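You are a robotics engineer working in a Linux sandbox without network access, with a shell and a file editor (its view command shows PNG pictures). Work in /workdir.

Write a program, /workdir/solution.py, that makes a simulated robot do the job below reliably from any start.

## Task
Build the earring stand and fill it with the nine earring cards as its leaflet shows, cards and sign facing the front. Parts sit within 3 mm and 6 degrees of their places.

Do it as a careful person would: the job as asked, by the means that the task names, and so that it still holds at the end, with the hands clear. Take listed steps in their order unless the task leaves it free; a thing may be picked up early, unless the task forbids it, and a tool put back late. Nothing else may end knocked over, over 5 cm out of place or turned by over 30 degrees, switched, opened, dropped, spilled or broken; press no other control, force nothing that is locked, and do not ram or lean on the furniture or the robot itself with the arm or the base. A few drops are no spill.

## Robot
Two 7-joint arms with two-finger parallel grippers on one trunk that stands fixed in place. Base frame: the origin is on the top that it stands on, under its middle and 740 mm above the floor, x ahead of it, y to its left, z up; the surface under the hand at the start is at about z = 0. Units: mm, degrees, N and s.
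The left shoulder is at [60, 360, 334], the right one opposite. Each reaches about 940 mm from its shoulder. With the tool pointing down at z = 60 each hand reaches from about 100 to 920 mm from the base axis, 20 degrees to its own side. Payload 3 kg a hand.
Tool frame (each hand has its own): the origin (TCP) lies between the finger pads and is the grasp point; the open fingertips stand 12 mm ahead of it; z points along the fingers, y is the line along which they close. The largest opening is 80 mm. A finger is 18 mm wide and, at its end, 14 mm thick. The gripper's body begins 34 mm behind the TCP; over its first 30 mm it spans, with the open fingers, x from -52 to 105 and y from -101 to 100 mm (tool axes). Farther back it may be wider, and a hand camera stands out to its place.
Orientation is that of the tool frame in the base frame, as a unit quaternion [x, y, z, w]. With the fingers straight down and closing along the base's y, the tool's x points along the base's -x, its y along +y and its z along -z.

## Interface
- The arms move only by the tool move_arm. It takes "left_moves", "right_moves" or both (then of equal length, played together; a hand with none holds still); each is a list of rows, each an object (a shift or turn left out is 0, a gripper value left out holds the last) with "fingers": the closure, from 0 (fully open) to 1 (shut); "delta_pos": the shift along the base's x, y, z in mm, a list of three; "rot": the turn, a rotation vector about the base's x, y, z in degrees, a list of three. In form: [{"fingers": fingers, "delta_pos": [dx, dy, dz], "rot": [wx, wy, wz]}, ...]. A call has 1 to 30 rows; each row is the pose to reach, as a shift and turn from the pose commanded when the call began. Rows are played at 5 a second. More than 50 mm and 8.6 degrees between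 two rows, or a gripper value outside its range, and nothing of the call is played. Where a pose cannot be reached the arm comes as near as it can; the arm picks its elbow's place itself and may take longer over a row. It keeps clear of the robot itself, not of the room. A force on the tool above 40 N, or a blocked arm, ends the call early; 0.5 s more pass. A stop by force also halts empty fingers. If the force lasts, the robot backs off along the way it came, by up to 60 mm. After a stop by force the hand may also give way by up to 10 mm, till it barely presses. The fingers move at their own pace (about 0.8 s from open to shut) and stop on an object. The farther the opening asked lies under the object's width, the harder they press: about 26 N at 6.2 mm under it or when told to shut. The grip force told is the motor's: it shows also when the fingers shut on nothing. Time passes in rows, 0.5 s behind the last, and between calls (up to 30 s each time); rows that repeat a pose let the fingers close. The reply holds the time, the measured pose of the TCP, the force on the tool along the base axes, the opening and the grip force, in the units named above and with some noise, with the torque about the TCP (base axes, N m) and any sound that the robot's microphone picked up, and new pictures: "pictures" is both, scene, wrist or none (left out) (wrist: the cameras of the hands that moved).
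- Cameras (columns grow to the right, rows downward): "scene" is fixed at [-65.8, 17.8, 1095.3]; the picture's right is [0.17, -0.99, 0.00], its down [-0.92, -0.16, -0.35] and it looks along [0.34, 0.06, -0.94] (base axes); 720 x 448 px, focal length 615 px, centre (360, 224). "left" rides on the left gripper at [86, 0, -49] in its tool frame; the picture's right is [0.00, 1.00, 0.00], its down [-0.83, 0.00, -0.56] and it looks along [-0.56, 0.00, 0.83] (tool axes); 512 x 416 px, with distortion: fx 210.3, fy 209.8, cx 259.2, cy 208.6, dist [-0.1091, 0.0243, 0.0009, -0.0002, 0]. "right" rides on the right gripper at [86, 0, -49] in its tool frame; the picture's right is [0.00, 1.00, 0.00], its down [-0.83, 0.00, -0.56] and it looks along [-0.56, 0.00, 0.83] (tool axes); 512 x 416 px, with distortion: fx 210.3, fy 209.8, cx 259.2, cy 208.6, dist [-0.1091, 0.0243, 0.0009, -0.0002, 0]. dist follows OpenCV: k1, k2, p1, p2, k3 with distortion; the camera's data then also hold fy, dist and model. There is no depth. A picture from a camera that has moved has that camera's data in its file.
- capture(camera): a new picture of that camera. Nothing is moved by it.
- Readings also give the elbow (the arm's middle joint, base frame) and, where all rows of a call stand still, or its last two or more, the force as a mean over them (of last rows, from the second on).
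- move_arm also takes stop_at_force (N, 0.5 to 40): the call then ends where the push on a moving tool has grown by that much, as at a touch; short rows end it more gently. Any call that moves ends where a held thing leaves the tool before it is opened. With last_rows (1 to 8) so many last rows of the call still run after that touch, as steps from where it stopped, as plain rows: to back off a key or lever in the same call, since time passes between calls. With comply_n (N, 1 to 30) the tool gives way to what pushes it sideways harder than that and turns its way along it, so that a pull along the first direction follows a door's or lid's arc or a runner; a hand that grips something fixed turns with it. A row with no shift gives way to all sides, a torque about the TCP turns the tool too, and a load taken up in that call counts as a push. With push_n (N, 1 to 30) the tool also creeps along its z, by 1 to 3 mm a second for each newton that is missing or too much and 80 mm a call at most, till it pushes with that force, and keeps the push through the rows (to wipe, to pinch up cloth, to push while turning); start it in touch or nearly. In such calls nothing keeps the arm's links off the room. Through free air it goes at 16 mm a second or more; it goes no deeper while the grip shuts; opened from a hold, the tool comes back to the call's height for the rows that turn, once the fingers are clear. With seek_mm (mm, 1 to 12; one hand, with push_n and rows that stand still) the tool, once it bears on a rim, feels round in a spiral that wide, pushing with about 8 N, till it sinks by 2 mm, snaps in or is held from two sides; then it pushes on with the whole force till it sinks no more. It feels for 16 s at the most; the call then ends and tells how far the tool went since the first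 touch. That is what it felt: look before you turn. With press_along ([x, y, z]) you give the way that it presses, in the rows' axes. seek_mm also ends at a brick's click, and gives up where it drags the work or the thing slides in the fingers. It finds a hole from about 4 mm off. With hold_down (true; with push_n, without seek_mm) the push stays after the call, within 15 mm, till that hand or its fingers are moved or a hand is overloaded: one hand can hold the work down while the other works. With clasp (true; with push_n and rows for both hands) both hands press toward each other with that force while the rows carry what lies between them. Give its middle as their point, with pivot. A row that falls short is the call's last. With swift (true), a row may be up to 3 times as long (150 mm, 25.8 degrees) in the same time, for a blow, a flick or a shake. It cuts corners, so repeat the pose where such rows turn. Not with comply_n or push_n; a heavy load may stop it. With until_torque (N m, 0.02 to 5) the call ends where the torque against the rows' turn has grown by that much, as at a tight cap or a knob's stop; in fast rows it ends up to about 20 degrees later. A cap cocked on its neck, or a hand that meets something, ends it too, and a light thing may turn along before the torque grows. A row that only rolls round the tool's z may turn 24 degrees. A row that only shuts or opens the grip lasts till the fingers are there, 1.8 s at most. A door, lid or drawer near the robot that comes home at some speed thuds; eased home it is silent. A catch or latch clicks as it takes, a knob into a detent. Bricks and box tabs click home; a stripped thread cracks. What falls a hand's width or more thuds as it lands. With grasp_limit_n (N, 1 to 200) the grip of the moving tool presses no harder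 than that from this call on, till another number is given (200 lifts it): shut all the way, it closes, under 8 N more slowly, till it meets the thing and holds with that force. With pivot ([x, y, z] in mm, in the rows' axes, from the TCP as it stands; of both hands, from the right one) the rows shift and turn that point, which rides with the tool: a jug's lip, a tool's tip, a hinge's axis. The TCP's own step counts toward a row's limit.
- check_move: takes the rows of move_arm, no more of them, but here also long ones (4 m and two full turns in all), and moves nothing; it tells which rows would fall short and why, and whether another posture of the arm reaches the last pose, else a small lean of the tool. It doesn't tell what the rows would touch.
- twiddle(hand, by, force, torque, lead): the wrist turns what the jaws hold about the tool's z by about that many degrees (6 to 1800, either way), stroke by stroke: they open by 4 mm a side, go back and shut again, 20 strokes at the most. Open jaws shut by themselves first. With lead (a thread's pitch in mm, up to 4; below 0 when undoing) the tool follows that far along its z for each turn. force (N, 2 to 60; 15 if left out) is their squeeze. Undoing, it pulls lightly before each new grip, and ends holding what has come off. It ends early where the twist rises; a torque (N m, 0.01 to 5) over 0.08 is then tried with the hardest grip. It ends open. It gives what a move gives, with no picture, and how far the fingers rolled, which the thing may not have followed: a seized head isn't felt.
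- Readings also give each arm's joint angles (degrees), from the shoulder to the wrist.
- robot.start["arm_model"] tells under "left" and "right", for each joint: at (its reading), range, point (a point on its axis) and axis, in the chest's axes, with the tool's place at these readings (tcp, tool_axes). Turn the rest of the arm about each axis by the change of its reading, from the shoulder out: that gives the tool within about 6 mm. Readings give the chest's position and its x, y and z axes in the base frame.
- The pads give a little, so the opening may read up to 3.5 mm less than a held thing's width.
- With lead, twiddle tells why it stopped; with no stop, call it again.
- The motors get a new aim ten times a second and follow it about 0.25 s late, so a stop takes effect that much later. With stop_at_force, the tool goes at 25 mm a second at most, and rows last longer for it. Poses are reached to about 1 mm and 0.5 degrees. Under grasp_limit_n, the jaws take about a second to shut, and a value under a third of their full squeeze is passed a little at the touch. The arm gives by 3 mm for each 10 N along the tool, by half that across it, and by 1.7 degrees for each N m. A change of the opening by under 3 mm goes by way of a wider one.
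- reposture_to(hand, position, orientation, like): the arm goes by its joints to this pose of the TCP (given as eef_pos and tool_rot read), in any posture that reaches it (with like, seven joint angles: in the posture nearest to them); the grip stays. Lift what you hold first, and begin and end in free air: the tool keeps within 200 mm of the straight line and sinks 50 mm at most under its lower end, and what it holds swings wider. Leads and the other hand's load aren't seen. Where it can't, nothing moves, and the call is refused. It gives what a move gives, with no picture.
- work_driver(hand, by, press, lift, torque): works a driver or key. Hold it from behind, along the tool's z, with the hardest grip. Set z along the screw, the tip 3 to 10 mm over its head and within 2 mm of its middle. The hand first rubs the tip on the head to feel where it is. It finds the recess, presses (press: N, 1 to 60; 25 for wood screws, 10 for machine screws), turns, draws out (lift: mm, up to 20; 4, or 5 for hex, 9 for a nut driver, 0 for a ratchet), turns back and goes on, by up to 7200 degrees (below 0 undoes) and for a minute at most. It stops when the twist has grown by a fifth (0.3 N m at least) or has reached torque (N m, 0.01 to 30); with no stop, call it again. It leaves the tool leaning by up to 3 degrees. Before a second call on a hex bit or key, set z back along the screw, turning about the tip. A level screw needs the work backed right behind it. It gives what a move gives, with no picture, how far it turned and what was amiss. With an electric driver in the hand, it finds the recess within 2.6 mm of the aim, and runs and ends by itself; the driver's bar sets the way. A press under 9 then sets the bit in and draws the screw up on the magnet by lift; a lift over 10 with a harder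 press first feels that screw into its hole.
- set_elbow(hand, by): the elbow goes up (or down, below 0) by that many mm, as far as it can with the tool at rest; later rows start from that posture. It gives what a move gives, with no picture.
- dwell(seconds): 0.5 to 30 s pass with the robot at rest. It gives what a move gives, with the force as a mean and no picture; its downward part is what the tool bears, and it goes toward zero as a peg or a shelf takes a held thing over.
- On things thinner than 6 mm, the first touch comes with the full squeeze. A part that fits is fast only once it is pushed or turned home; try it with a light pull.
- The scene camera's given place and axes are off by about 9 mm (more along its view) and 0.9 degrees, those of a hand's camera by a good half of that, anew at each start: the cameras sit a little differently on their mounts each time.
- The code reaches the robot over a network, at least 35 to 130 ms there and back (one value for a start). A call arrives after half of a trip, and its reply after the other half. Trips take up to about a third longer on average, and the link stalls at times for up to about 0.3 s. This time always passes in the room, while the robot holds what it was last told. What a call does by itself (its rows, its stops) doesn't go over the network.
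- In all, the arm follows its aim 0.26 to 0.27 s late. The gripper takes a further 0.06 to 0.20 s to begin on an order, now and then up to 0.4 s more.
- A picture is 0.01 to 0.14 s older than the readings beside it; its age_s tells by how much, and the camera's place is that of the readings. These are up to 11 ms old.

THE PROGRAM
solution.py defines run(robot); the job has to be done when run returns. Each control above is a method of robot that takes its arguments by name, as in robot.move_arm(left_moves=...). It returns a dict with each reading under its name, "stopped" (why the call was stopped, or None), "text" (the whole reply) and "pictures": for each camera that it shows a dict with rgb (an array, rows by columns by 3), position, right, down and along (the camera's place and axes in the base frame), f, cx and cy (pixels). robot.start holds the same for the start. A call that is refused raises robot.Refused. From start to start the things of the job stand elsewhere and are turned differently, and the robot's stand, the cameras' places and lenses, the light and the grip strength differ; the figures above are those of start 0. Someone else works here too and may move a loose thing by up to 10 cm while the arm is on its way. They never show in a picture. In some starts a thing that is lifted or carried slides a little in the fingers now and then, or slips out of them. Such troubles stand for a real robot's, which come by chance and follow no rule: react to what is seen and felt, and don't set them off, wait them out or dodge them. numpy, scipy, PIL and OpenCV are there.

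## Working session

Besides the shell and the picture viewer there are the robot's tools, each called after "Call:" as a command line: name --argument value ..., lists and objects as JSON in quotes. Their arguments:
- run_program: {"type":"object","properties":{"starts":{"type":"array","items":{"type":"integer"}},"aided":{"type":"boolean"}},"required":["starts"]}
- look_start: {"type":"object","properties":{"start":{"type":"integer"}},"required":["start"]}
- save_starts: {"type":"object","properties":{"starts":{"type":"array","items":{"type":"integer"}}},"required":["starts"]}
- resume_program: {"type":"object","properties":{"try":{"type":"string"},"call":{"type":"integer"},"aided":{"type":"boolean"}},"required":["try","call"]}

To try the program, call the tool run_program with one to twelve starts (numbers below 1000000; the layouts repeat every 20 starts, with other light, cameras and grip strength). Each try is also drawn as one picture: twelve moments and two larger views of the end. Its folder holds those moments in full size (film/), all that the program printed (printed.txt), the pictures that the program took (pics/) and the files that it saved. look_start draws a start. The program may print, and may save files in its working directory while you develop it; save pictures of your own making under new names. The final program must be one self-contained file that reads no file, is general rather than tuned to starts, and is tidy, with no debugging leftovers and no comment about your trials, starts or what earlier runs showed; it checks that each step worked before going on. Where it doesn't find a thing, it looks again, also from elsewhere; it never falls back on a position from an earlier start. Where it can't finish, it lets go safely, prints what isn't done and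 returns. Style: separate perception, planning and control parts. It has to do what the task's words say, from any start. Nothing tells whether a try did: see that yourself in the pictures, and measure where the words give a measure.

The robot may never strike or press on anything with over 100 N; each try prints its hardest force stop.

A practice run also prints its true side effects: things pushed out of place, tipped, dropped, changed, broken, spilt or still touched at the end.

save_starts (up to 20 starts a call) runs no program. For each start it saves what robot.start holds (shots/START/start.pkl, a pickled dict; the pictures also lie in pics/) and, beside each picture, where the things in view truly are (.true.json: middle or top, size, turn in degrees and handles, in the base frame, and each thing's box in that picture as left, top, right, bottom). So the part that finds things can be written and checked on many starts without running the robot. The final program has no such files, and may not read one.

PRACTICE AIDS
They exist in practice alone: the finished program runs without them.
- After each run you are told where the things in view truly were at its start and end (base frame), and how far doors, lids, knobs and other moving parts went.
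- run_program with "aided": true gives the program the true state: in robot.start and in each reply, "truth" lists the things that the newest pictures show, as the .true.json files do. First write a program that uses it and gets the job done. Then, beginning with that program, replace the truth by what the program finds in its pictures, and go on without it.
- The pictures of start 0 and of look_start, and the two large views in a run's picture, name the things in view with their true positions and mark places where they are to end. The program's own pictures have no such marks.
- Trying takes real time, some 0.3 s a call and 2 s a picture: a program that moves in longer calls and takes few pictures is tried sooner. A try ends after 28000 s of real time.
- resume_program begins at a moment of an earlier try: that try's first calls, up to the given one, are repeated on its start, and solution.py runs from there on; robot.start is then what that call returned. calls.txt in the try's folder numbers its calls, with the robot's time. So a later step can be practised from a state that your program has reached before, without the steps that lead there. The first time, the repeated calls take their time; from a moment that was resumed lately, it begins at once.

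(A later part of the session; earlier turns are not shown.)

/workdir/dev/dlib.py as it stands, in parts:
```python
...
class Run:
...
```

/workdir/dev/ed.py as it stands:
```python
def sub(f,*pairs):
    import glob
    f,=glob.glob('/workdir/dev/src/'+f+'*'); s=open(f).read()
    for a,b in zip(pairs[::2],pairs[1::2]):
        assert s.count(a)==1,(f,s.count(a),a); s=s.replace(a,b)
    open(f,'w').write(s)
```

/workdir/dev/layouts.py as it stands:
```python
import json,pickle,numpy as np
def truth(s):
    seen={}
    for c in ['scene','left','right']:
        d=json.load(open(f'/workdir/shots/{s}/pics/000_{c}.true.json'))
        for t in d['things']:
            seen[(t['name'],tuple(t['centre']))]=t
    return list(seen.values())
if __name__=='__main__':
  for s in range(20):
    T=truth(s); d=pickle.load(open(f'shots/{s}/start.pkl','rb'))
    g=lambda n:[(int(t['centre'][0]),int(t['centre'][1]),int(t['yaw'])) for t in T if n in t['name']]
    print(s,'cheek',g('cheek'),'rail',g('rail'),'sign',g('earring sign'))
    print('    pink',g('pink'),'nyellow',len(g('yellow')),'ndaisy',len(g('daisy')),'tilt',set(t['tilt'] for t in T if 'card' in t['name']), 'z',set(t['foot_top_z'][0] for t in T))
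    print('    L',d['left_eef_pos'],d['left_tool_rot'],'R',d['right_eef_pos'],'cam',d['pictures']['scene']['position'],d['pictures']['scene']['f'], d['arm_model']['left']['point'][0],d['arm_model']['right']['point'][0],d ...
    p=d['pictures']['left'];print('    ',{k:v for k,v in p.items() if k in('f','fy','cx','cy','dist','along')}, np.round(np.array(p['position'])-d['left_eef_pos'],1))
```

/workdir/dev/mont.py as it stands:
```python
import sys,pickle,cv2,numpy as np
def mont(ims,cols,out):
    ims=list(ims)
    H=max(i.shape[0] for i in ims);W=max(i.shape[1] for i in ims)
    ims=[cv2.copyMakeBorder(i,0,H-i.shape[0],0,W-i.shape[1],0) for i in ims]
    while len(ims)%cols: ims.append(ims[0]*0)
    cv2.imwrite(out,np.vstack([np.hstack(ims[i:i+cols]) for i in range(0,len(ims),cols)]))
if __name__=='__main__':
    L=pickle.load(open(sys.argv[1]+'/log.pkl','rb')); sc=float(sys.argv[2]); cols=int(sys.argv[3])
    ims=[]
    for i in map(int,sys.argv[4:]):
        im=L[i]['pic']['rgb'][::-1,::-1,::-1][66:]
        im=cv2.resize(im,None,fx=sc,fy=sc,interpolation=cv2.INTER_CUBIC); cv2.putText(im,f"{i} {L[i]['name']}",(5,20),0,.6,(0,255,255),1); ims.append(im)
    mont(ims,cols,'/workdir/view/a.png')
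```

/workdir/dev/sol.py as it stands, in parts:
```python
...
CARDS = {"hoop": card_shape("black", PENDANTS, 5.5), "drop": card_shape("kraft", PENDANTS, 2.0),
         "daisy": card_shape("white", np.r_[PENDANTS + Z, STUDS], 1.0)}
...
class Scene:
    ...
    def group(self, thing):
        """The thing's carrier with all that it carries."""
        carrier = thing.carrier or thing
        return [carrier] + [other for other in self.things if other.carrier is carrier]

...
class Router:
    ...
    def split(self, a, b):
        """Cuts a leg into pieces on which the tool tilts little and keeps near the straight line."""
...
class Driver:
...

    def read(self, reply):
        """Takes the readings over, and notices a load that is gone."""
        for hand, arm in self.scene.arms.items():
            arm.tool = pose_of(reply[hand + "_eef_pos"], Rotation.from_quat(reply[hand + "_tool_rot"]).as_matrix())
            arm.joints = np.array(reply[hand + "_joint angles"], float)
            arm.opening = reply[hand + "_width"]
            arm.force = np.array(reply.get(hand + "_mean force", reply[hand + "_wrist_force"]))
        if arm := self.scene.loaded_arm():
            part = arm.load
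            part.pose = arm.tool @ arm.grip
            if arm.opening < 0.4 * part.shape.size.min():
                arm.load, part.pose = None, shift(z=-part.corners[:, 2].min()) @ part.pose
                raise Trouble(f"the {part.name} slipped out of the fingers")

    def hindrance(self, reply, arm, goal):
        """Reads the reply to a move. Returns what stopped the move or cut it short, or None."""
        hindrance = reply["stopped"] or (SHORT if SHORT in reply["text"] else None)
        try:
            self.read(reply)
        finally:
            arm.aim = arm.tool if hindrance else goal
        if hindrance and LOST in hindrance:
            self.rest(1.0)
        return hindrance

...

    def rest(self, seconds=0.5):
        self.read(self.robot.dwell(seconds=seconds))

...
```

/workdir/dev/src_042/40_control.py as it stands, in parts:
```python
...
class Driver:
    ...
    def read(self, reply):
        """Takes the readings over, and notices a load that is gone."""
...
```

```bash
cd /workdir; awk '/snap 32/{f=1} /snap 38/{f=0} f' runs/042_start97/dbg.txt | cut -c1-200; sed -n 1,63p dev/x_debug.py | grep -n "calls" ; dev/py - <<'E'
from dlib import *
for d,ks in(('42_97',range(482,494)),('42_99',range(442,452)),('42_93',range(239,245))):
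  r=Run(d); C=r.d['calls']; print(C[5].keys())
  for c in C:
    if c.get('n') in ks: print({k:(v if k not in('args','after','before') else '') for k,v in c.items()})
E
sed -n '482,494p' runs/042_start97/calls.txt | cut -c1-220
```

```text
 FETCH hoop card [301.97 238.32 5. ] right grasp [0. 0. 67.] [0. 0. -1.] w1.5 r0 cost 0.7 [34. 46. 37. 103. -38. 44. 23.] call 467 t 802 snap 32
 fit99 card block [64] [0.38 -1.14 -0. -0. -0. -0. ] agree 0.81 doubt 0.77
 glide 483 r togo [-0.45 0.59 -0.4 ] off [0.45 -0.59 0.4 ] [-0.03 -0.16 -0.1 ] F [0.2, 0.5, 0.0] w 21.0
 glide 484 r togo [-0.65 -0.21 0.5 ] off [0.65 0.21 -0.5 ] [-0.03 -0.16 -0.1 ] F [-0.1, 0.3, -0.8] w 21.0
 grip 1.1 F [-0.8, 0.3, 0.4] [0.0, -0.01, 0.0]
 DELIVER right 3 cost 0.8 [30. 2. 25. 141. 3. 39. -37.] call 486 t 833 snap 33
TROUBLE in deliver the hoop card slipped out of the fingers snap 34
NOTE find_fallen hoop card [324.49 30.04 33.01] call 488 t 836 snap 35
STOPPED 489 reposture_to stopped (right hand): the force on the tool passed its limit at 40 N (the readings are from after the stop); the commanded pose is now the measured one
TROUBLE in find_fallen the right arm was stopped on its way snap 36
NOTE look_over call 490 t 839 snap 37
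TEXT 492 move_arm heard: thud
 fit100 base [68, 66, 67] [0.26 -0.1 0. -0. -0. 0. ] agree 0.73 doubt 0.62
 fit101 parts block [66, 68, 65] [5.25 -7.69 -0. 0. -0. -3.98] agree 0.87 doubt 0.71
 fit102 card block [68, 67, 66] [0.3 1.13 -0. -0. -0. 0.32] agree 0.89 doubt 0.79
 fit103 sign [68, 67, 66] [0.24 0.68 0. 0. -0. 0.03] agree 0.90 doubt 0.85
22:            s.n+=1; rec=dict(n=s.n,k=k,kw=kw,before={h:s.last[h+'_joint angles'] for h in HANDS},snap=len(DBG.get('snaps',[]))-1); DBG.setdefault('calls',[]).append(rec)
61:            P('END cpu %.0f s, %d views, %d calls, t %.0f'%(time.process_time(),len(DBG['views']),r.n,r.t))
dict_keys(['n', 'k', 'kw', 'before', 'snap', 'after', 't', 'stopped', 'short'])
{'n': 482, 'k': 'move_arm', 'kw': {'right_moves': [{'fingers': 0.73125}, {'fingers': 0.73125}]}, 'before': '', 'snap': 32, 'after': '', 't': 822.7, 'stopped': None, 'short': []}
{'n': 483, 'k': 'move_arm', 'kw': {'right_moves': [{'delta_pos': [0.05405517560532351, -0.1623221400171084, -4.571428515283654], 'rot': [5.126358468819094e-16, 7.002543240705771e-16, -0.00031188085596093733]}, {'delta_pos': [0.10811035121064702, -0.3246442800342168, -9.142857030567308], 'rot': [1.0252716937638188e-15, 1.4005086481411542e-15, -0.0006237617119218747]}, {'delta_pos': [0.16216552681597055, -0.4869664200513252, -13.714285545850963], 'rot': [1.537907540645728e-15, 2.1007629722117314e-15, -0.000935642567882812]}, {'delta_pos': [0.21622070242129404, -0.6492885600684336, -18.285714061134616], 'rot': [2.0505433875276375e-15, 2.8010172962823084e-15, -0.0012475234238437493]}, {'delta_pos': [0.27027587802661757, -0.811610700085542, -22.857142576418273], 'rot': [2.563179234409547e-15, 3.5012716203528858e-15, -0.0015594042798046867]}, {'delta_pos': [0.3243310536319411, -0.9739328401026504, -27.428571091701926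], 'rot': [3.075815081291456e-15, 4.201525944423463e-15, -0.001871285135765624]}, {'delta_pos': [0.3783862292372646, -1.1362549801197588, -31.999999606985583], 'rot': [3.588450928173366e-15, 4.90178026849404e-15, -0.0021831659917265615]}, {'delta_pos': [0.3783862292372646, -1.1362549801197588, -31.999999606985583], 'rot': [3.588450928173366e-15, 4.90178026849404e-15, -0.0021831659917265615]}, {'delta_pos': [0.3783862292372646, -1.1362549801197588, -31.999999606985583], 'rot': [3.588450928173366e-15, 4.90178026849404e-15, -0.0021831659917265615]}], 'stop_at_force': 4}, 'before': '', 'snap': 32, 'after': '', 't': 825.1, 'stopped': None, 'short': []}
{'n': 484, 'k': 'move_arm', 'kw': {'right_moves': [{'delta_pos': [0.0, 0.0, -2.333333333333333], 'rot': [0.0, 0.0, 1.5442000509744281e-16]}, {'delta_pos': [0.0, 0.0, -4.666666666666666], 'rot': [0.0, 0.0, 3.0884001019488562e-16]}, {'delta_pos': [0.0, 0.0, -7.0], 'rot': [0.0, 0.0, 4.632600152923284e-16]}, {'delta_pos': [0.0, 0.0, -9.333333333333332], 'rot': [0.0, 0.0, 6.1768002038977125e-16]}, {'delta_pos': [0.0, 0.0, -11.666666666666668], 'rot': [0.0, 0.0, 7.721000254872141e-16]}, {'delta_pos': [0.0, 0.0, -14.0], 'rot': [0.0, 0.0, 9.265200305846569e-16]}, {'delta_pos': [0.0, 0.0, -16.333333333333336], 'rot': [0.0, 0.0, 1.0809400356820998e-15]}, {'delta_pos': [0.0, 0.0, -18.666666666666664], 'rot': [0.0, 0.0, 1.2353600407795425e-15]}, {'delta_pos': [0.0, 0.0, -21.0], 'rot': [0.0, 0.0, 1.3897800458769852e-15]}, {'delta_pos': [0.0, 0.0, -23.333333333333336], 'rot': [0.0, 0.0, 1.5442000509744281e-15]}, {'delta_pos': [0.0, 0.0, -25.666666666666664], 'rot': [0.0, 0.0, 1.6986200560718708e-15]}, {'delta_pos': [0.0, 0.0, -28.0], 'rot': [0.0, 0.0, 1.8530400611693137e-15]}, {'delta_pos': [0.0, 0.0, -28.0], 'rot': [0.0, 0.0, 1.8530400611693137e-15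]}, {'delta_pos': [0.0, 0.0, -28.0], 'rot': [0.0, 0.0, 1.8530400611693137e-15]}], 'stop_at_force': 4}, 'before': '', 'snap': 32, 'after': '', 't': 828.6, 'stopped': None, 'short': []}
{'n': 485, 'k': 'move_arm', 'kw': {'right_moves': [{'fingers': 1.0}, {'fingers': 1.0}]}, 'before': '', 'snap': 32, 'after': '', 't': 829.8, 'stopped': None, 'short': []}
{'n': 486, 'k': 'move_arm', 'kw': {'right_moves': [{'delta_pos': [0.0, 0.0, 5.999999999999999], 'rot': [0.0, 0.0, 2.627627204375554e-17]}, {'delta_pos': [0.0, 0.0, 11.999999999999998], 'rot': [0.0, 0.0, 5.255254408751108e-17]}, {'delta_pos': [0.0, 0.0, 17.999999999999996], 'rot': [0.0, 0.0, 7.88288161312666e-17]}, {'delta_pos': [0.0, 0.0, 23.999999999999996], 'rot': [0.0, 0.0, 1.0510508817502216e-16]}, {'delta_pos': [0.0, 0.0, 29.999999999999993], 'rot': [0.0, 0.0, 1.3138136021877768e-16]}, {'delta_pos': [0.0, 0.0, 35.99999999999999], 'rot': [0.0, 0.0, 1.576576322625332e-16]}, {'delta_pos': [0.0, 0.0, 41.999999999999986], 'rot': [0.0, 0.0, 1.8393390430628874e-16]}, {'delta_pos': [0.0, 0.0, 47.99999999999999], 'rot': [0.0, 0.0, 2.102101763500443e-16]}, {'delta_pos': [0.0, 0.0, 53.999999999999986], 'rot': [0.0, 0.0, 2.3648644839379984e-16]}, {'delta_pos': [0.0, 0.0, 59.999999999999986], 'rot': [0.0, 0.0, 2.6276272043755537e-16]}, {'delta_pos': [0.0, 0.0, 59.999999999999986], 'rot': [0.0, 0.0, 2.6276272043755537e-16]}, {'delta_pos': [0.0, 0.0, 59.999999999999986], 'rot': [0.0, 0.0, 2.6276272043755537e-16]}]}, 'before': '', 'snap': 32, 'after': '', 't': 832.8, 'stopped': None, 'short': []}
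{'n': 487, 'k': 'reposture_to', 'kw': {'hand': 'right', 'position': [326.31916647162336, 30.609449125865993, 342.76703330655283], 'like': [29.97439684639197, -13.426551601204043, 23.51437391056228, 130.26385592700473, 8.569653351729745, 64.15943756042377, -41.0], 'orientation': [-0.7065477035954867, 0.7071811418588981, 0.018517418845027434, -0.0185008200468834]}, 'before': '', 'snap': 33, 'after': '', 't': 835.2, 'stopped': None, 'short': []}
{'n': 488, 'k': 'reposture_to', 'kw': {'hand': 'right', 'position': [326.31916647162325, 30.609449125865865, 242.76703330655315], 'like': [33.993807627041065, -5.247210029734699, 20.961878415629336, 138.2248191313528, 5.7796478034329235, 48.550001384986395, -39.0], 'orientation': [-0.7065477035954866, 0.7071811418588981, 0.018517418845027375, -0.01850082004688314]}, 'before': '', 'snap': 33, 'after': '', 't': 836.4, 'stopped': None, 'short': []}
{'n': 489, 'k': 'reposture_to', 'kw': {'hand': 'right', 'position': [307.84810706988156, 96.49548477549345, 195.63432093016195], 'like': [62.89827666322483, 13.617508998605734, 2.4988579129680932, 120.09395232870452, -14.600994575043247, 62.723016109240994, -15.0], 'orientation': [-0.6904488654966241, 0.7025895807725437, -0.14915958864500606, -0.08602128945521761]}, 'before': '', 'snap': 35, 'after': '', 't': 838.0, 'stopped': 'stopped (right hand): the force on the tool passed its limit at 40 N (the readings are from after the stop); the commanded pose is now the measured one', 'short': []}
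{'n': 490, 'k': 'reposture_to', 'kw': {'hand': 'right', 'position': [326.1035919733501, 30.988596585376357, 243.5312657146914], 'like': [29.9, -5.5, 25.1, 138.2, 6.3, 48.6, -39.1], 'orientation': [-0.7051614888844474, 0.708594945817758, 0.018064883208836126, -0.01772392029007369]}, 'before': '', 'snap': 35, 'after': '', 't': 839.3, 'stopped': None, 'short': []}
{'n': 491, 'k': 'reposture_to', 'kw': {'hand': 'right', 'position': [476.4523388125696, -557.5921327398638, 363.45349264698586], 'like': [-31.661161303024823, -5.382239293933292, 9.106086810580848, 117.76879755085467, -6.609071493323215, 85.28231443610893, -21.0], 'orientation': [0.0013227946840131078, 0.986036814645133, -0.0016367555638137526, -0.1665141778045575]}, 'before': '', 'snap': 37, 'after': '', 't': 841.9, 'stopped': None, 'short': []}
{'n': 492, 'k': 'move_arm', 'kw': {'right_moves': [{'fingers': 0.0}, {'fingers': 0.0}]}, 'before': '', 'snap': 37, 'after': '', 't': 843.7, 'stopped': None, 'short': []}
{'n': 493, 'k': 'capture', 'kw': {'camera': 'right'}, 'before': '', 'snap': 37, 'after': '', 't': 843.7, 'stopped': None, 'short': []}
dict_keys(['n', 'k', 'kw', 'before', 'snap', 'after', 't', 'stopped', 'short'])
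{'n': 442, 'k': 'reposture_to', 'kw': {'hand': 'right', 'position': [262.1414281702299, 219.5765992917295, 251.06823252856603], 'like': [22.818889517061997, 23.642262668777846, 52.00895110091774, 110.37165744714795, -20.877903536266004, 54.98526837833681, 27.666014166152962], 'orientation': [-0.4741557544365841, 0.8802714268352019, 0.0172750444930944, -0.00032934776910893373]}, 'before': '', 'snap': 27, 'after': '', 't': 697.0, 'stopped': None, 'short': []}
{'n': 443, 'k': 'reposture_to', 'kw': {'hand': 'right', 'position': [341.31090459303704, 253.61292661522663, 395.88501839006744], 'like': [17.996605083111284, 16.37764291342934, 52.54695136465705, 100.70174081692687, -17.488899933463557, 51.56905555105674, 22.537105951645223], 'orientation': [-0.4446968242797021, 0.8812559130296908, 0.09928153391659732, 0.12560225813623546]}, 'before': '', 'snap': 27, 'after': '', 't': 698.8, 'stopped': None, 'short': []}
{'n': 444, 'k': 'reposture_to', 'kw': {'hand': 'right', 'position': [391.35194493234883, 253.3714993618509, 558.8071720545108], 'like': [13.174320649160572, 9.113023158080834, 53.084951628396354, 91.03182418670579, -14.099896330661107, 48.15284272377667, 17.408197737137485], 'orientation': [-0.4189067899980786, 0.8542081528934071, 0.16314550145883072, 0.26120696425954254]}, 'before': '', 'snap': 27, 'after': '', 't': 699.8, 'stopped': None, 'short': []}
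{'n': 445, 'k': 'reposture_to', 'kw': {'hand': 'right', 'position': [400.5530153408123, 224.94332588722918, 726.3120807704667], 'like': [8.35203621520986, 1.8484034027323268, 53.62295189213565, 81.36190755648471, -10.710892727858658, 44.736629896496595, 12.279289522629746], 'orientation': [-0.397246806580875, 0.7999878381990787, 0.20621105699009737, 0.3996141055692205]}, 'before': '', 'snap': 27, 'after': '', 't': 701.0, 'stopped': None, 'short': []}
{'n': 446, 'k': 'reposture_to', 'kw': {'hand': 'right', 'position': [423.2043086936242, 180.732374605463, 586.7891281278092], 'like': [13.233002225294596, -3.262709204518843, 43.60871894661987, 97.3476079571728, -10.223108035930345, 49.43726280322846, -2.0405328580276905], 'orientation': [-0.5001878671588124, 0.8046784794540256, 0.05012791119198091, 0.3158984564226369]}, 'before': '', 'snap': 27, 'after': '', 't': 702.2, 'stopped': None, 'short': []}
{'n': 447, 'k': 'reposture_to', 'kw': {'hand': 'right', 'position': [433.5261992724589, 93.92418037681585, 465.76920138232856], 'like': [18.113968235379332, -8.373821811770013, 33.59448600110408, 113.33330835786089, -9.73532334400203, 54.13789570996032, -16.360355238685127], 'orientation': [-0.5820534408763927, 0.7873014091115454, -0.059969708062146986, 0.19435513188456674]}, 'before': '', 'snap': 27, 'after': '', 't': 703.4, 'stopped': None, 'short': []}
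{'n': 448, 'k': 'reposture_to', 'kw': {'hand': 'right', 'position': [418.0981017338139, -15.761101481126168, 363.3699035372606], 'like': [22.99493424546407, -13.484934419021183, 23.58025305558829, 129.319008758549, -9.247538652073716, 58.83852861669219, -30.680177619342565], 'orientation': [-0.647139290613783, 0.7525418703134077, -0.11120462750277153, 0.050249405877658464]}, 'before': '', 'snap': 27, 'after': '', 't': 705.4, 'stopped': None, 'short': []}
{'n': 449, 'k': 'reposture_to', 'kw': {'hand': 'right', 'position': [447.0944658345768, 5.760853928078959, 218.35851661928513], 'like': [43.12397707998246, 8.776029379016427, 0.22265058630117637, 123.92755120361981, 0.0820024111075634, 53.63620309434536, 3.0], 'orientation': [-0.3438997490989729, 0.937376420637164, -0.020979228664628292, -0.05116913686744465]}, 'before': '', 'snap': 29, 'after': '', 't': 707.1, 'stopped': None, 'short': []}
{'n': 450, 'k': 'move_arm', 'kw': {'right_moves': [{'fingers': 0.0}, {'fingers': 0.0}]}, 'before': '', 'snap': 29, 'after': '', 't': 708.6, 'stopped': None, 'short': []}
{'n': 451, 'k': 'capture', 'kw': {'camera': 'right'}, 'before': '', 'snap': 29, 'after': '', 't': 708.6, 'stopped': None, 'short': []}
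dict_keys(['n', 'k', 'kw', 'before', 'snap', 'after', 't', 'stopped', 'short'])
{'n': 239, 'k': 'move_arm', 'kw': {'right_moves': [{'delta_pos': [0.08013713974216735, 0.03951422832823579, -4.571361425961293], 'rot': [-1.7596597618954502e-08, -1.3937225825759023e-07, -0.005804425823837155]}, {'delta_pos': [0.1602742794843347, 0.07902845665647158, -9.142722851922587], 'rot': [-3.5193195237909005e-08, -2.7874451651518046e-07, -0.01160885164767431]}, {'delta_pos': [0.24041141922650205, 0.11854268498470738, -13.71408427788388], 'rot': [-5.278979285686351e-08, -4.181167747727707e-07, -0.017413277471511463]}, {'delta_pos': [0.3205485589686694, 0.15805691331294316, -18.285445703845173], 'rot': [-7.038639047581801e-08, -5.574890330303609e-07, -0.02321770329534862]}, {'delta_pos': [0.4006856987108368, 0.19757114164117898, -22.85680712980647], 'rot': [-8.798298809477252e-08, -6.968612912879512e-07, -0.029022129119185777]}, {'delta_pos': [0.4808228384530041, 0.23708536996941476, -27.42816855576776], 'rot': [-1.0557958571372702e-07, -8.362335495455414e-07, -0.034826554943022926]}, {'delta_pos': [0.5609599781951715, 0.2765995982976506, -31.999529981729054], 'rot': [-1.2317618333268153e-07, -9.756058078031317e-07, -0.040630980766860086]}, {'delta_pos': [0.5609599781951715, 0.2765995982976506, -31.999529981729054], 'rot': [-1.2317618333268153e-07, -9.756058078031317e-07, -0.040630980766860086]}, {'delta_pos': [0.5609599781951715, 0.2765995982976506, -31.999529981729054], 'rot': [-1.2317618333268153e-07, -9.756058078031317e-07, -0.040630980766860086]}], 'stop_at_force': 4}, 'before': '', 'snap': 15, 'after': '', 't': 379.1, 'stopped': None, 'short': []}
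{'n': 240, 'k': 'move_arm', 'kw': {'right_moves': [{'delta_pos': [-0.012401857808067499, 0.0023377170052090905, -2.3332992035841773], 'rot': [3.4880001299102356e-17, -7.179232621415833e-17, -2.553942974272561e-17]}, {'delta_pos': [-0.024803715616134998, 0.004675434010418181, -4.666598407168355], 'rot': [6.976000259820471e-17, -1.4358465242831666e-16, -5.107885948545122e-17]}, {'delta_pos': [-0.0372055734242025, 0.0070131510156272725, -6.999897610752532], 'rot': [1.0464000389730708e-16, -2.1537697864247502e-16, -7.661828922817683e-17]}, {'delta_pos': [-0.049607431232269995, 0.009350868020836362, -9.33319681433671], 'rot': [1.3952000519640943e-16, -2.871693048566333e-16, -1.0215771897090244e-16]}, {'delta_pos': [-0.0620092890403375, 0.011688585026045455, -11.666496017920887], 'rot': [1.744000064955118e-16, -3.5896163107079173e-16, -1.2769714871362804e-16]}, {'delta_pos': [-0.074411146848405, 0.014026302031254545, -13.999795221505064], 'rot': [2.0928000779461415e-16, -4.3075395728495003e-16, -1.5323657845635365e-16]}, {'delta_pos': [-0.0868130046564725, 0.016364019036463638, -16.333094425089243], 'rot': [2.441600090937165e-16, -5.025462834991084e-16, -1.7877600819907926e-16]}, {'delta_pos': [-0.09921486246453999, 0.018701736041672724, -18.66639362867342], 'rot': [2.7904001039281885e-16, -5.743386097132666e-16, -2.0431543794180487e-16]}, {'delta_pos': [-0.1116167202726075, 0.021039453046881817, -20.999692832257594], 'rot': [3.1392001169192124e-16, -6.461309359274251e-16, -2.298548676845305e-16]}, {'delta_pos': [-0.124018578080675, 0.02337717005209091, -23.332992035841773], 'rot': [3.488000129910236e-16, -7.179232621415835e-16, -2.553942974272561e-16]}, {'delta_pos': [-0.13642043588874248, 0.025714887057299997, -25.66629123942595], 'rot': [3.836800142901259e-16, -7.897155883557417e-16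, -2.809337271699817e-16]}, {'delta_pos': [-0.14882229369681, 0.02805260406250909, -27.999590443010128], 'rot': [4.185600155892283e-16, -8.615079145699001e-16, -3.064731569127073e-16]}, {'delta_pos': [-0.14882229369681, 0.02805260406250909, -27.999590443010128], 'rot': [4.185600155892283e-16, -8.615079145699001e-16, -3.064731569127073e-16]}, {'delta_pos': [-0.14882229369681, 0.02805260406250909, -27.999590443010128], 'rot': [4.185600155892283e-16, -8.615079145699001e-16, -3.064731569127073e-16]}], 'stop_at_force': 4}, 'before': '', 'snap': 15, 'after': '', 't': 382.4, 'stopped': None, 'short': []}
{'n': 241, 'k': 'move_arm', 'kw': {'right_moves': [{'fingers': 1.0}, {'fingers': 1.0}]}, 'before': '', 'snap': 15, 'after': '', 't': 383.8, 'stopped': None, 'short': []}
{'n': 242, 'k': 'move_arm', 'kw': {'right_moves': [{'delta_pos': [0.028995226729431455, -0.0054442273444485845, 5.454465670706712], 'rot': [3.805091050811166e-17, -7.831890132453637e-17, -2.7861196082973394e-17]}, {'delta_pos': [0.05799045345886291, -0.010888454688897169, 10.908931341413425], 'rot': [7.610182101622333e-17, -1.5663780264907274e-16, -5.572239216594679e-17]}, {'delta_pos': [0.08698568018829436, -0.01633268203334575, 16.363397012120135], 'rot': [1.1415273152433498e-16, -2.349567039736091e-16, -8.358358824892016e-17]}, {'delta_pos': [0.11598090691772582, -0.021776909377794338, 21.81786268282685], 'rot': [1.5220364203244665e-16, -3.132756052981455e-16, -1.1144478433189358e-16]}, {'delta_pos': [0.14497613364715728, -0.02722113672224292, 27.27232835353356], 'rot': [1.902545525405583e-16, -3.9159450662268185e-16, -1.3930598041486695e-16]}, {'delta_pos': [0.17397136037658872, -0.0326653640666915, 32.72679402424027], 'rot': [2.2830546304866995e-16, -4.699134079472182e-16, -1.6716717649784033e-16]}, {'delta_pos':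 [0.20296658710602017, -0.03810959141114009, 38.18125969494699], 'rot': [2.6635637355678165e-16, -5.482323092717546e-16, -1.9502837258081373e-16]}, {'delta_pos': [0.23196181383545164, -0.043553818755588676, 43.6357253656537], 'rot': [3.044072840648933e-16, -6.26551210596291e-16, -2.2288956866378715e-16]}, {'delta_pos': [0.2609570405648831, -0.04899804610003726, 49.090191036360416], 'rot': [3.42458194573005e-16, -7.048701119208273e-16, -2.5075076474676055e-16]}, {'delta_pos': [0.28995226729431456, -0.05444227344448584, 54.54465670706712], 'rot': [3.805091050811166e-16, -7.831890132453637e-16, -2.786119608297339e-16]}, {'delta_pos': [0.318947494023746, -0.05988650078893443, 59.99912237777384], 'rot': [4.185600155892283e-16, -8.615079145699001e-16, -3.064731569127073e-16]}, {'delta_pos': [0.318947494023746, -0.05988650078893443, 59.99912237777384], 'rot': [4.185600155892283e-16, -8.615079145699001e-16, -3.064731569127073e-16]}, {'delta_pos': [0.318947494023746, -0.05988650078893443, 59.99912237777384], 'rot': [4.185600155892283e-16, -8.615079145699001e-16, -3.064731569127073e-16]}]}, 'before': '', 'snap': 15, 'after': '', 't': 386.9, 'stopped': None, 'short': []}
{'n': 243, 'k': 'reposture_to', 'kw': {'hand': 'right', 'position': [412.9484643226584, -356.7815824314168, 362.3260021121587], 'like': [-9.463654072253373, -27.03747105529118, 8.767086986878835, 138.8828355695765, 3.3386230588569097, 82.108378403328, -3.0], 'orientation': [6.919674292295805e-05, 0.9923330917961768, -0.0012571870221640931, -0.12358579861312087]}, 'before': '', 'snap': 17, 'after': '', 't': 387.8, 'stopped': 'stopped (right hand): the held thing left the tool; the commanded pose is now the measured one', 'short': []}
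{'n': 244, 'k': 'dwell', 'kw': {'seconds': 1.0}, 'before': '', 'snap': 17, 'after': '', 't': 389.3, 'stopped': None, 'short': []}
482 822.7 s move_arm
483 825.1 s move_arm
484 828.6 s move_arm
485 829.8 s move_arm
486 832.8 s move_arm
487 835.2 s reposture_to
488 836.4 s reposture_to
489 838.0 s reposture_to
490 839.3 s reposture_to
491 841.9 s reposture_to
492 843.7 s move_arm
493 843.8 s capture
494 845.8 s reposture_to
```

```bash
cd /workdir; python3 - <<'E'
import glob,re,numpy as np
for d in sorted(glob.glob('runs/042*')+glob.glob('runs/037*')):
    W=np.array([float(m) for m in re.findall(r'glide.* w ([\d.]+)',open(d+'/dbg.txt').read())]); w=W[(W<2.5)&(W>0.35)]
    print(d[5:],len(w),'mean %.2f sd %.2f min %.1f'%(w.mean(),w.std(),w.min()),W[W<=.35][:8])
E
grep -n "arm.opening <" dev/src_0*/40_control.py | cut -c1-170
```

```text
037_start70 74 mean 1.22 sd 0.13 min 1.0 []
037_start71 55 mean 1.31 sd 0.22 min 0.8 []
037_start72 123 mean 1.06 sd 0.10 min 0.9 []
037_start73 60 mean 1.29 sd 0.18 min 0.9 []
037_start74 55 mean 1.14 sd 0.18 min 0.8 []
037_start75 74 mean 1.23 sd 0.09 min 1.0 []
037_start76 61 mean 1.21 sd 0.21 min 0.8 []
037_start77 62 mean 1.25 sd 0.20 min 1.0 []
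037_start78 53 mean 1.16 sd 0.18 min 0.9 []
037_start79 53 mean 1.55 sd 0.20 min 1.1 []
042_start88 57 mean 1.25 sd 0.19 min 0.9 []
042_start89 54 mean 1.54 sd 0.15 min 1.3 []
042_start90 57 mean 1.19 sd 0.16 min 0.8 []
042_start91 58 mean 1.17 sd 0.14 min 1.0 []
042_start92 63 mean 1.39 sd 0.15 min 1.2 []
042_start93 61 mean 1.25 sd 0.20 min 0.8 []
042_start94 54 mean 1.45 sd 0.09 min 1.3 []
042_start95 53 mean 1.45 sd 0.11 min 1.2 []
042_start96 61 mean 1.20 sd 0.18 min 0.8 []
042_start97 26 mean 1.22 sd 0.04 min 1.2 []
042_start98 62 mean 1.09 sd 0.09 min 0.9 []
042_start99 27 mean 1.20 sd 0.18 min 1.1 [0.  0.1 0.1 0. ]
dev/src_024/40_control.py:37:            if arm.opening < 0.4 * part.shape.size.min():
dev/src_024/40_control.py:135:        if not max(grasp.width - 3.5, 0.4 * grasp.width) < arm.opening < grasp.width + 2.5:
dev/src_024/40_control.py:166:        if roomy and not arm.load and arm.opening < WIDEST - 2:
dev/src_027/40_control.py:38:            if arm.opening < 0.4 * part.shape.size.min():
dev/src_027/40_control.py:143:        if not max(grasp.width - 3.5, 0.4 * grasp.width) < arm.opening < grasp.width + 2.5:
dev/src_027/40_control.py:174:        if roomy and not arm.load and arm.opening < WIDEST - 2:
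dev/src_029/40_control.py:38:            if arm.opening < 0.4 * part.shape.size.min():
dev/src_029/40_control.py:143:        if not max(grasp.width - 3.5, 0.4 * grasp.width) < arm.opening < grasp.width + 2.5:
dev/src_029/40_control.py:175:        if roomy and not arm.load and arm.opening < WIDEST - 2:
dev/src_032/40_control.py:38:            if arm.opening < 0.4 * part.shape.size.min():
dev/src_032/40_control.py:147:        if not max(grasp.width - 3.5, 0.4 * grasp.width) < arm.opening < grasp.width + 2.5:
dev/src_032/40_control.py:179:        if roomy and not arm.load and arm.opening < WIDEST - 2:
dev/src_037/40_control.py:42:            if arm.opening < 0.4 * part.shape.size.min():
dev/src_037/40_control.py:158:        if not max(grasp.width - 3.5, 0.4 * grasp.width) < arm.opening < grasp.width + 2.5:
dev/src_037/40_control.py:190:        if roomy and not arm.load and arm.opening < WIDEST - 2:
dev/src_040/40_control.py:42:            if arm.opening < 0.4 * part.shape.size.min():
dev/src_040/40_control.py:165:        if not max(grasp.width - 3.5, 0.4 * grasp.width) < arm.opening < grasp.width + 2.5:
dev/src_040/40_control.py:197:        if roomy and not arm.load and arm.opening < WIDEST - 2:
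dev/src_042/40_control.py:42:            if arm.opening < 0.4 * part.shape.size.min():
dev/src_042/40_control.py:165:        if not max(grasp.width - 3.5, 0.4 * grasp.width) < arm.opening < grasp.width + 2.5:
dev/src_042/40_control.py:197:        if roomy and not arm.load and arm.opening < WIDEST - 2:
```

```bash
cd /workdir; cat > solution.py <<'E'
def run(robot):
    print(robot.start["right_width"], robot.start["right_grasp_force"], robot.start["stopped"])
    print([(r["right_width"], r["right_grasp_force"]) for r in (robot.dwell(seconds=0.5) for _ in range(5))])
    robot.capture(camera="right"); robot.capture(camera="scene")
E
```

```text
(no output)
```

Call:
resume_program --try "042_start99" --call 448

```text
start 99: the program ran to its end; ended at 711 s after 7 calls; force stops 0; side effects: ds card11 is still touched; picture: runs/043_start99/film.png
truly, at the start (base frame, mm): stepped cheek middle [365.0, -232.0, 66.0], turned -98.0 degrees; sign post middle [464.0, -246.0, 112.0], turned -98.0 degrees; stepped cheek middle [359.0, -275.0, 66.0], turned -98.0 degrees; sign post middle [458.0, -290.0, 112.0], turned -98.0 degrees; slotted rail middle [358.0, -348.0, 10.0], turned 5.0 degrees; slotted rail middle [192.0, -474.0, 10.0], turned -177.0 degrees; slotted rail middle [535.0, -400.0, 10.0], turned 1.0 degrees; earring sign middle [382.0, 246.0, 18.0], turned -96.0 degrees; pink drop earring card middle [182.0, 211.0, 38.0], turned -121.0 degrees; daisy earring card middle [212.0, 261.0, 38.0], turned -121.0 degrees; pink drop earring card middle [221.0, 188.0, 38.0], turned -121.0 degrees; daisy earring card middle [251.0, 238.0, 38.0], turned -121.0 degrees; yellow hoop earring card middle [152.0, 160.0, 38.0], turned -121.0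 degrees; daisy earring card middle [290.0, 215.0, 38.0], turned -121.0 degrees; yellow hoop earring card middle [190.0, 137.0, 38.0], turned -121.0 degrees; pink drop earring card middle [259.0, 164.0, 38.0], turned -121.0 degrees
truly, at the end (base frame, mm): stepped cheek middle [322.0, 27.0, 66.0], turned -90.0 degrees; sign post middle [464.0, -246.0, 112.0], turned -98.0 degrees; stepped cheek middle [322.0, -167.0, 66.0], turned -90.0 degrees; sign post middle [458.0, -290.0, 112.0], turned -98.0 degrees; slotted rail middle [369.0, -70.0, 123.0], turned -90.0 degrees; slotted rail middle [275.0, -70.0, 55.0], turned -90.0 degrees; slotted rail middle [322.0, -70.0, 89.0], turned -90.0 degrees; earring sign middle [382.0, 246.0, 18.0], turned -96.0 degrees; pink drop earring card middle [364.0, -70.0, 155.0], turned -90.0 degrees; daisy earring card middle [212.0, 261.0, 38.0], turned -121.0 degrees; pink drop earring card middle [221.0, 188.0, 38.0], turned -121.0 degrees; daisy earring card middle [251.0, 238.0, 38.0], turned -121.0 degrees; yellow hoop earring card middle [426.0, -17.0, 321.0], turned -98.0 degrees; daisy earring card middle [290.0, 215.0, 38.0], turned -121.0 degrees; yellow hoop earring card middle [190.0, 137.0, 38.0], turned -121.0 degrees; pink drop earring card middle [259.0, 165.0, 38.0], turned -121.0 degrees
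0.9 34.3 None
[(0.9, 34.1), (0.9, 34.1), (0.9, 34.5), (0.9, 33.4), (0.9, 34.1)]
```

```bash
cd /workdir; ls runs/043_start99/pics | tail -3; dev/py - <<'E'
from dlib import *
for d,k in(('42_99',28),('42_97',34),('42_93',16),('42_94',61)):
    e=Run(d).d['snaps'][k]; print(d,{h:a['opening'] for h,a in e['arms'].items()})
print(CARDS['hoop'].size)
E
awk '/snap 26/{f=1} /snap 29/{f=0} f' runs/042_start99/dbg.txt | cut -c1-140; sed -n 15,40p dev/x_debug.py | cut -c1-220
```

```text
503_right.png
504_scene.json
504_scene.png
42_99 {'left': 80.0, 'right': 0.5}
42_97 {'left': 13.1, 'right': 0.6}
42_93 {'left': 80.3, 'right': 0.0}
42_94 {'left': 0.0, 'right': 80.3}
[ 1.5 50.  66. ]
 FETCH hoop card [155.42 157.93 5. ] right grasp [0. 0. 67.] [0. -0.28 -0.96] w1.5 r0 cost 1.0 [32. 40. 47. 118. -30. 53. 39.] call 422 t 66
 fit86 card block [57] [-0.07 -0.37 0. -0. 0. 0.08] agree 0.84 doubt 0.75
 glide 437 r togo [-0.24 -0.1 -0.1 ] off [0.24 0.1 0.1 ] [0.03 -0.11 -0.04] F [0.2, -0.4, 1.3] w 21.6
 glide 438 r togo [-0.51 -0.03 0. ] off [0.51 0.03 -0. ] [0.03 -0.11 -0.04] F [-1.3, 0.0, 0.1] w 21.6
 grip 1.6 F [0.1, 0.3, 0.5] [0.02, 0.01, 0.01]
 DELIVER right 3 cost 0.3 [31. -12. 10. 149. -12. 54. -41.] call 440 t 694 snap 27
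TROUBLE in deliver the hoop card slipped out of the fingers snap 28
        parts=[ix(p.part) for p in itertools.chain(*getattr(DBG.get('builder'),'steps',[]))],
        arms={h:dict(mount=a.mount.copy(),tool=a.tool,aim=a.aim,joints=a.joints,opening=a.opening,load=ix(a.load),grip=a.grip,grasp=a.grasp and vars(a.grasp)) for h,a in sc.arms.items()}))
    return len(DBG['snaps'])-1
class _Robot:
    def __init__(s,r): s.r=r; s.start=r.start; s.Refused=r.Refused; s.n=0; s.t=0; s.last=r.start
    def __getattr__(s,k):
        def f(**kw):
            s.n+=1; rec=dict(n=s.n,k=k,kw=kw,before={h:s.last[h+'_joint angles'] for h in HANDS},snap=len(DBG.get('snaps',[]))-1); DBG.setdefault('calls',[]).append(rec)
            try: rep=getattr(s.r,k)(**kw)
            except s.r.Refused as e: P('REFUSED',s.n,k,str(e)[:200],kw.get('hand'),s.last.get(kw.get('hand','')+'_joint angles'),np.round(kw.get('like',0),1).tolist()); raise
            s.t=rep.get('t',s.t); s.last={**s.last,**rep}
            rec.update(after={h:s.last[h+'_joint angles'] for h in HANDS},t=s.t,stopped=rep.get('stopped'),short=re.findall('arm would meet [^;]*',rep['text']))
            if k=='reposture_to' and not rep['stopped'] and DBG.get('scene') and np.abs(np.diff(DBG['scene'].arms[kw['hand']].chain.balls(np.array([kw['like'],rec['after'][kw['hand']]])),axis=0)).max()>25: P('NOTE unlike
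            if rep.get('stopped') and 'as much as was asked' not in rep['stopped']: P('STOPPED',s.n,k,rep['stopped'][:200])
            odd=[l for l in rep['text'].splitlines() if not l.startswith(('left_','right_','chest','t:','stopped','left joints allow','stops so far','right joints allow','head pan')) and k!='capture']
            if odd: P('TEXT',s.n,k,' | '.join(odd)[:200])
            if k=='capture' and 'truth' in rep: DBG['truth'].append((len(DBG['views']),rep['truth']))
            return rep
        return f
_look=Driver.look
def look(s,arm):
    v=_look(s,arm); v.index=len(DBG['views']); v.hand=arm.hand
    DBG['views'].append(dict(hand=arm.hand,call=s.robot.n,pic={k:x for k,x in v.picture.items() if k!='rgb'},tool=v.tool,cover=vars(v.cover))); DBG['scene']=s.scene
    return v
Driver.look=look
_locate=locate
```

```bash
cd /workdir; dev/py - <<'E'
from ed import sub
sub('40','''    def read(self, reply):
        """Takes the readings over, and notices a load that is gone."""''','''    def read(self, reply, warned=False):
        """Takes the readings over, and notices a load that is gone. A card is hardly thicker than the opening's noise,
        so unless the robot has warned of a loss, the fingers must be all but shut for that."""''',
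'''arm.opening < 0.4 * part.shape.size.min()''','''arm.opening < (0.45 if warned else 0.15) * part.shape.size.min()''',
'''            self.rest(1.0)
''','''            self.read(self.robot.dwell(seconds=1.0), warned=True)
''','''    def rest(self, seconds=0.5):
        self.read(self.robot.dwell(seconds=seconds))''','''    def rest(self):
        self.read(self.robot.dwell(seconds=0.5))''')
E
grep -n "rest(" dev/src/*.py | grep -v at_rest; sed -n 1,84p dev/src/33_places.py; awk '/== left card on the top/{f=1} f' runs/042_start95/dbg.txt | grep -E "^==|hoop card \[" -A2 | grep -E "^==|hoop card \[|holds|not seated" | cut -c1-110 | tail -42
```

```text
dev/src/40_control.py:69:    def rest(self):
dev/src/40_control.py:144:            self.rest()
dev/src/40_control.py:201:            self.rest()
HOVER = 20.0
LEAFLET_ROWS = (("hoop", "drop", "hoop"), ("daisy", "hoop", "daisy"), ("drop", "daisy", "drop"))
# From the top row down: how far the cards lean forward in the slot and above it, so that the hand misses the rows behind.
CARD_LEANS = ((2.0, 0.0), (4.0, -3.0), (7.0, 7.0))
SIGN_HEIGHT = 198.0


@dataclass(eq=False)
class Place:
    """A place for a part: for which shape, its pose in the base's frame, and the places that bear it."""
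    name: str
    shape: Shape
    base: Thing
    local: np.ndarray
    bearers: tuple = ()
    leans: tuple = (0.0, 0.0)
    part: Thing = None

    @property
    def hover(self):
        return HANDLING[self.shape].depth + HOVER

    def turn_of(self, part):
        """Of the turns that leave the part the same, the one that brings it nearest to the place's pose."""
        turns = [turn(z=yaw) for yaw in HANDLING[self.shape].yaws]
        return min(turns, key=lambda turned: apart(part.pose @ turned, self.base.pose @ self.local)[1])

    def seat(self):
        """Where the part's foot belongs, given how its bearers sit."""
        pose = self.base.pose @ self.local
        if self.bearers:
            tops = [carry(bearer.part.pose - self.base.pose @ bearer.local, bearer.shape.high * Z) for bearer in self.bearers]
            pose[:2, 3] += np.mean(tops, axis=0)[:2]
        return pose

    def at_rest(self):
        """How the part is to stand in the end: a card leans forward, and the sign has its posts upright."""
        if self.shape is SIGN:
            return self.base.pose @ self.local
        return self.seat() @ CARD_AT_REST if self.shape in CARDS.values() else self.seat()

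    def offset_of(self, part):
        return inverse(pose_of(self.at_rest()[:3, 3], self.base.pose[:3, :3])) @ part.pose @ self.turn_of(part)

    def has(self, part):
        """Whether the part stands here the right way round and all the way down. It may lean to the front or back."""
        off = self.offset_of(part)
        return (part.shape is self.shape and np.all(np.abs(off[:2, 3]) < (9, 3)) and off[0, 0] > 0.95 and off[2, 2] > 0.985
                and np.abs(carry(off, self.shape.corners[::2])[:, 2]).max() < 2.5)

    def holds(self, part):
        """Whether the part stands here as it should."""
        off = self.offset_of(part)
        return self.has(part) and abs(off[0, 3]) < 2.4 and off[0, 2] < 0.05

    def is_down(self, part):
        return (inverse(self.seat()) @ part.pose)[2, 3] < HANDLING[self.shape].fall

    def above(self, height):
        """The part's pose on its way down, at a height above the seat."""
        return self.seat() @ turn(y=-np.interp(height, (0, self.hover), self.leans)) @ shift(z=height)

    def way_in(self):
        """The part's poses from just above the first touch to a little under its seat.
        A card goes in with one corner first, and that corner is led to the slot's end."""
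        depth = HANDLING[self.shape].depth
        if self.shape not in CARDS.values():
            return [self.above(depth + 4), self.above(-1.5)]
        tipped = turn_about(self.shape.low * Y, x=6)
        return [self.above(depth + 4) @ shift(y=3) @ tipped, self.above(depth - 3.5) @ shift(y=3) @ tipped,
                self.above(depth - 3.5) @ shift(y=-1.2) @ tipped, self.above(depth - 4) @ shift(y=-0.8), self.above(-1.5)]

    def tools_in(self, arm):
        """The same way for the tool that holds the part."""
        return [pose @ inverse(arm.grip @ self.turn_of(arm.load)) for pose in self.way_in()]

    def sights(self, farther, swing):
        """Wishes for a picture of the place with the part's foot over it, from either side."""
        azimuth, dip, distance = HANDLING[self.shape].sight
        foot = self.shape.corners[::2] * 0.85
        points = np.concatenate([carry(self.above(height), foot) for height in (self.hover - HOVER + 3, self.hover + 15)])
        return [Sight(points, heading(self.base.pose) + side * azimuth, dip, distance * farther, swing) for side in SIDES]


 fit112 hoop card [83, 84] [-0.14 -0.11 -0.05 0.12 -0.14 -0.11] agree 0.81 doubt 0.82
 flips hoop card [83, 84] [0.23 -0.11 0. 0. ] 
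 holds [0.27 -0.11 -0.06 0.12 -4.64 -0.11]
 fit114 hoop card [83, 84] [-0.09 0.32 0.7 -0.26 -1.5 -0.1 ] agree 0.79 doubt 0.89
 flips hoop card [83, 84] [0.14 -0.04 0. 0. ] 
 holds [0.25 0.32 0.7 -0.26 -6. -0.11]
== middle card on the bottom rail call 727 t 1190 snap 46
== left card on the bottom rail call 800 t 1313 snap 50
== right card on the bottom rail call 837 t 1374 snap 53
== inspect call 896 t 1464 snap 57
 fit134 hoop card [104, 105] [0.14 0.12 0.1 -0.07 6.89 0.01] agree 0.83 doubt 0.96
 flips hoop card [104, 105] [0.34 -0.21 0. 0. ] 
 holds [0.53 0.12 0.11 -0.07 2.39 0.01]
 fit136 hoop card [104, 105] [0. -0.15 -0.35 0.13 -1.6 -0.08] agree 0.81 doubt 0.86
 flips hoop card [104, 105] [0.24 -0.13 0. 0. ] 
 holds [0.43 -0.15 -0.35 0.14 -6.1 -0.07]
 fit138 hoop card [104, 105] [-0.05 0.48 0.43 -0.18 -1.31 0.05] agree 0.82 doubt 0.88
 flips hoop card [104, 105] [0.19 -0.06 0. 0. ] 
 holds [0.32 0.48 0.42 -0.18 -5.81 0.04]
== left post call 919 t 1492 snap 58
== right post call 952 t 1554 snap 61
== inspect call 984 t 1612 snap 64
 fit152 hoop card [116, 117] [0.18 0.1 0.02 -0.11 6.92 0.12] agree 0.82 doubt 0.94
 flips hoop card [116, 117] [0.33 -0.21 0. 0. ] 
 holds [0.58 0.1 0.03 -0.12 2.42 0.11]
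 fit154 hoop card [116, 117] [-0.08 -0.12 -0.45 0.13 -1.54 -0.07] agree 0.81 doubt 0.86
 flips hoop card [116, 117] [0.24 -0.13 0. 0. ] 
 holds [0.36 -0.12 -0.46 0.14 -6.04 -0.07]
 fit156 hoop card [116, 117] [-0.14 0.45 0.35 -0.17 -1.19 -0.03] agree 0.82 doubt 0.86
 flips hoop card [116, 117] [0.18 -0.06 0. 0. ] 
 holds [0.23 0.45 0.33 -0.17 -5.69 -0.04]
== sign call 1004 t 1638 snap 65
== inspect call 1039 t 1696 snap 68
 fit168 hoop card [123, 124] [0.14 0.07 0.04 -0.26 6.79 0.01] agree 0.80 doubt 1.06
 flips hoop card [123, 124] [0.29 -0.17 0. 0. ] 
 holds [0.53 0.07 0.05 -0.26 2.29 -0. ]
 fit170 hoop card [123, 124] [-0.1 -0.07 -0.47 0.17 -1.5 0.08] agree 0.79 doubt 0.86
 flips hoop card [123, 124] [0.23 -0.08 0. 0. ] 
 holds [0.34 -0.07 -0.48 0.17 -6. 0.09]
 fit172 hoop card [123, 124] [-0.14 0.45 0.59 -0.36 -1.41 -0.22] agree 0.78 doubt 0.88
 flips hoop card [123, 124] [0.15 -0.03 0. 0. ] 
 holds [0.22 0.45 0.57 -0.35 -5.91 -0.24]
```

```bash
cd /workdir; python3 - <<'E'
import glob,re,numpy as np
A={0:[],1:[]};S=[]
for d in sorted(glob.glob('runs/042*')+glob.glob('runs/037*')+glob.glob('runs/040*')):
    ins=0;last=''
    for l in open(d+'/dbg.txt'):
        if l.startswith('=='): ins='inspect' in l
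        if re.match(r' *fit',l): last=l
        m=re.match(r'( holds|NOTE not seated) \[(.*)\]',l)
        if m:
            v=np.array(m.group(2).split(),float)
            if 'card' in last and abs(v[:3]).max()<5:
                A[ins].append(v[4])
                if v[4]>-2: print(d[5:],int(ins),v[4],end='; ')
            if 'sign' in last and abs(v[:3]).max()<9 and ins: S.append(v[[0,4]].tolist())
print()
for k in A: print(k,np.histogram(A[k],[-9,-7,-6.5,-6,-5.5,-5,-4,-3,-2,-1,0,1,3,9])[0])
print(S)
E
grep -o '"[a-z_ ]*":' shots/0/pics/*scene*.true.json | sort | uniq -c | head -20
```

```text
037_start75 0 -1.98; 040_start80 0 7.1; 040_start82 1 5.02; 040_start84 1 5.19; 042_start95 1 1.77; 042_start95 1 2.17; 042_start95 1 2.39; 042_start95 1 2.42; 042_start95 1 2.29; 042_start97 0 -1.92; 
0 [ 1 16 83 36 38 51 14 22  2  0  0  0  1]
1 [ 23  73 270 383 118  28  12   6   0   0   0   5   2]
[[-1.6, -0.02], [-0.24, -0.45], [-0.34, 0.22], [0.13, -0.26], [0.23, 0.09], [-0.22, 0.02], [0.06, 0.43], [-0.01, 0.35], [0.08, 0.31], [-0.32, 0.08], [0.0, 0.16], [-0.35, -0.35], [-0.66, 0.11], [0.31, -0.84], [-0.64, 0.25], [-0.13, 0.03], [-0.06, -0.1], [-0.43, 0.01], [-0.09, 0.3], [-0.94, 0.37], [-0.74, 0.27]]
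     16 "box":
     16 "centre":
     16 "foot_top_z":
     16 "name":
     16 "size":
      1 "things":
     16 "tilt":
      1 "time_s":
     16 "yaw":
```

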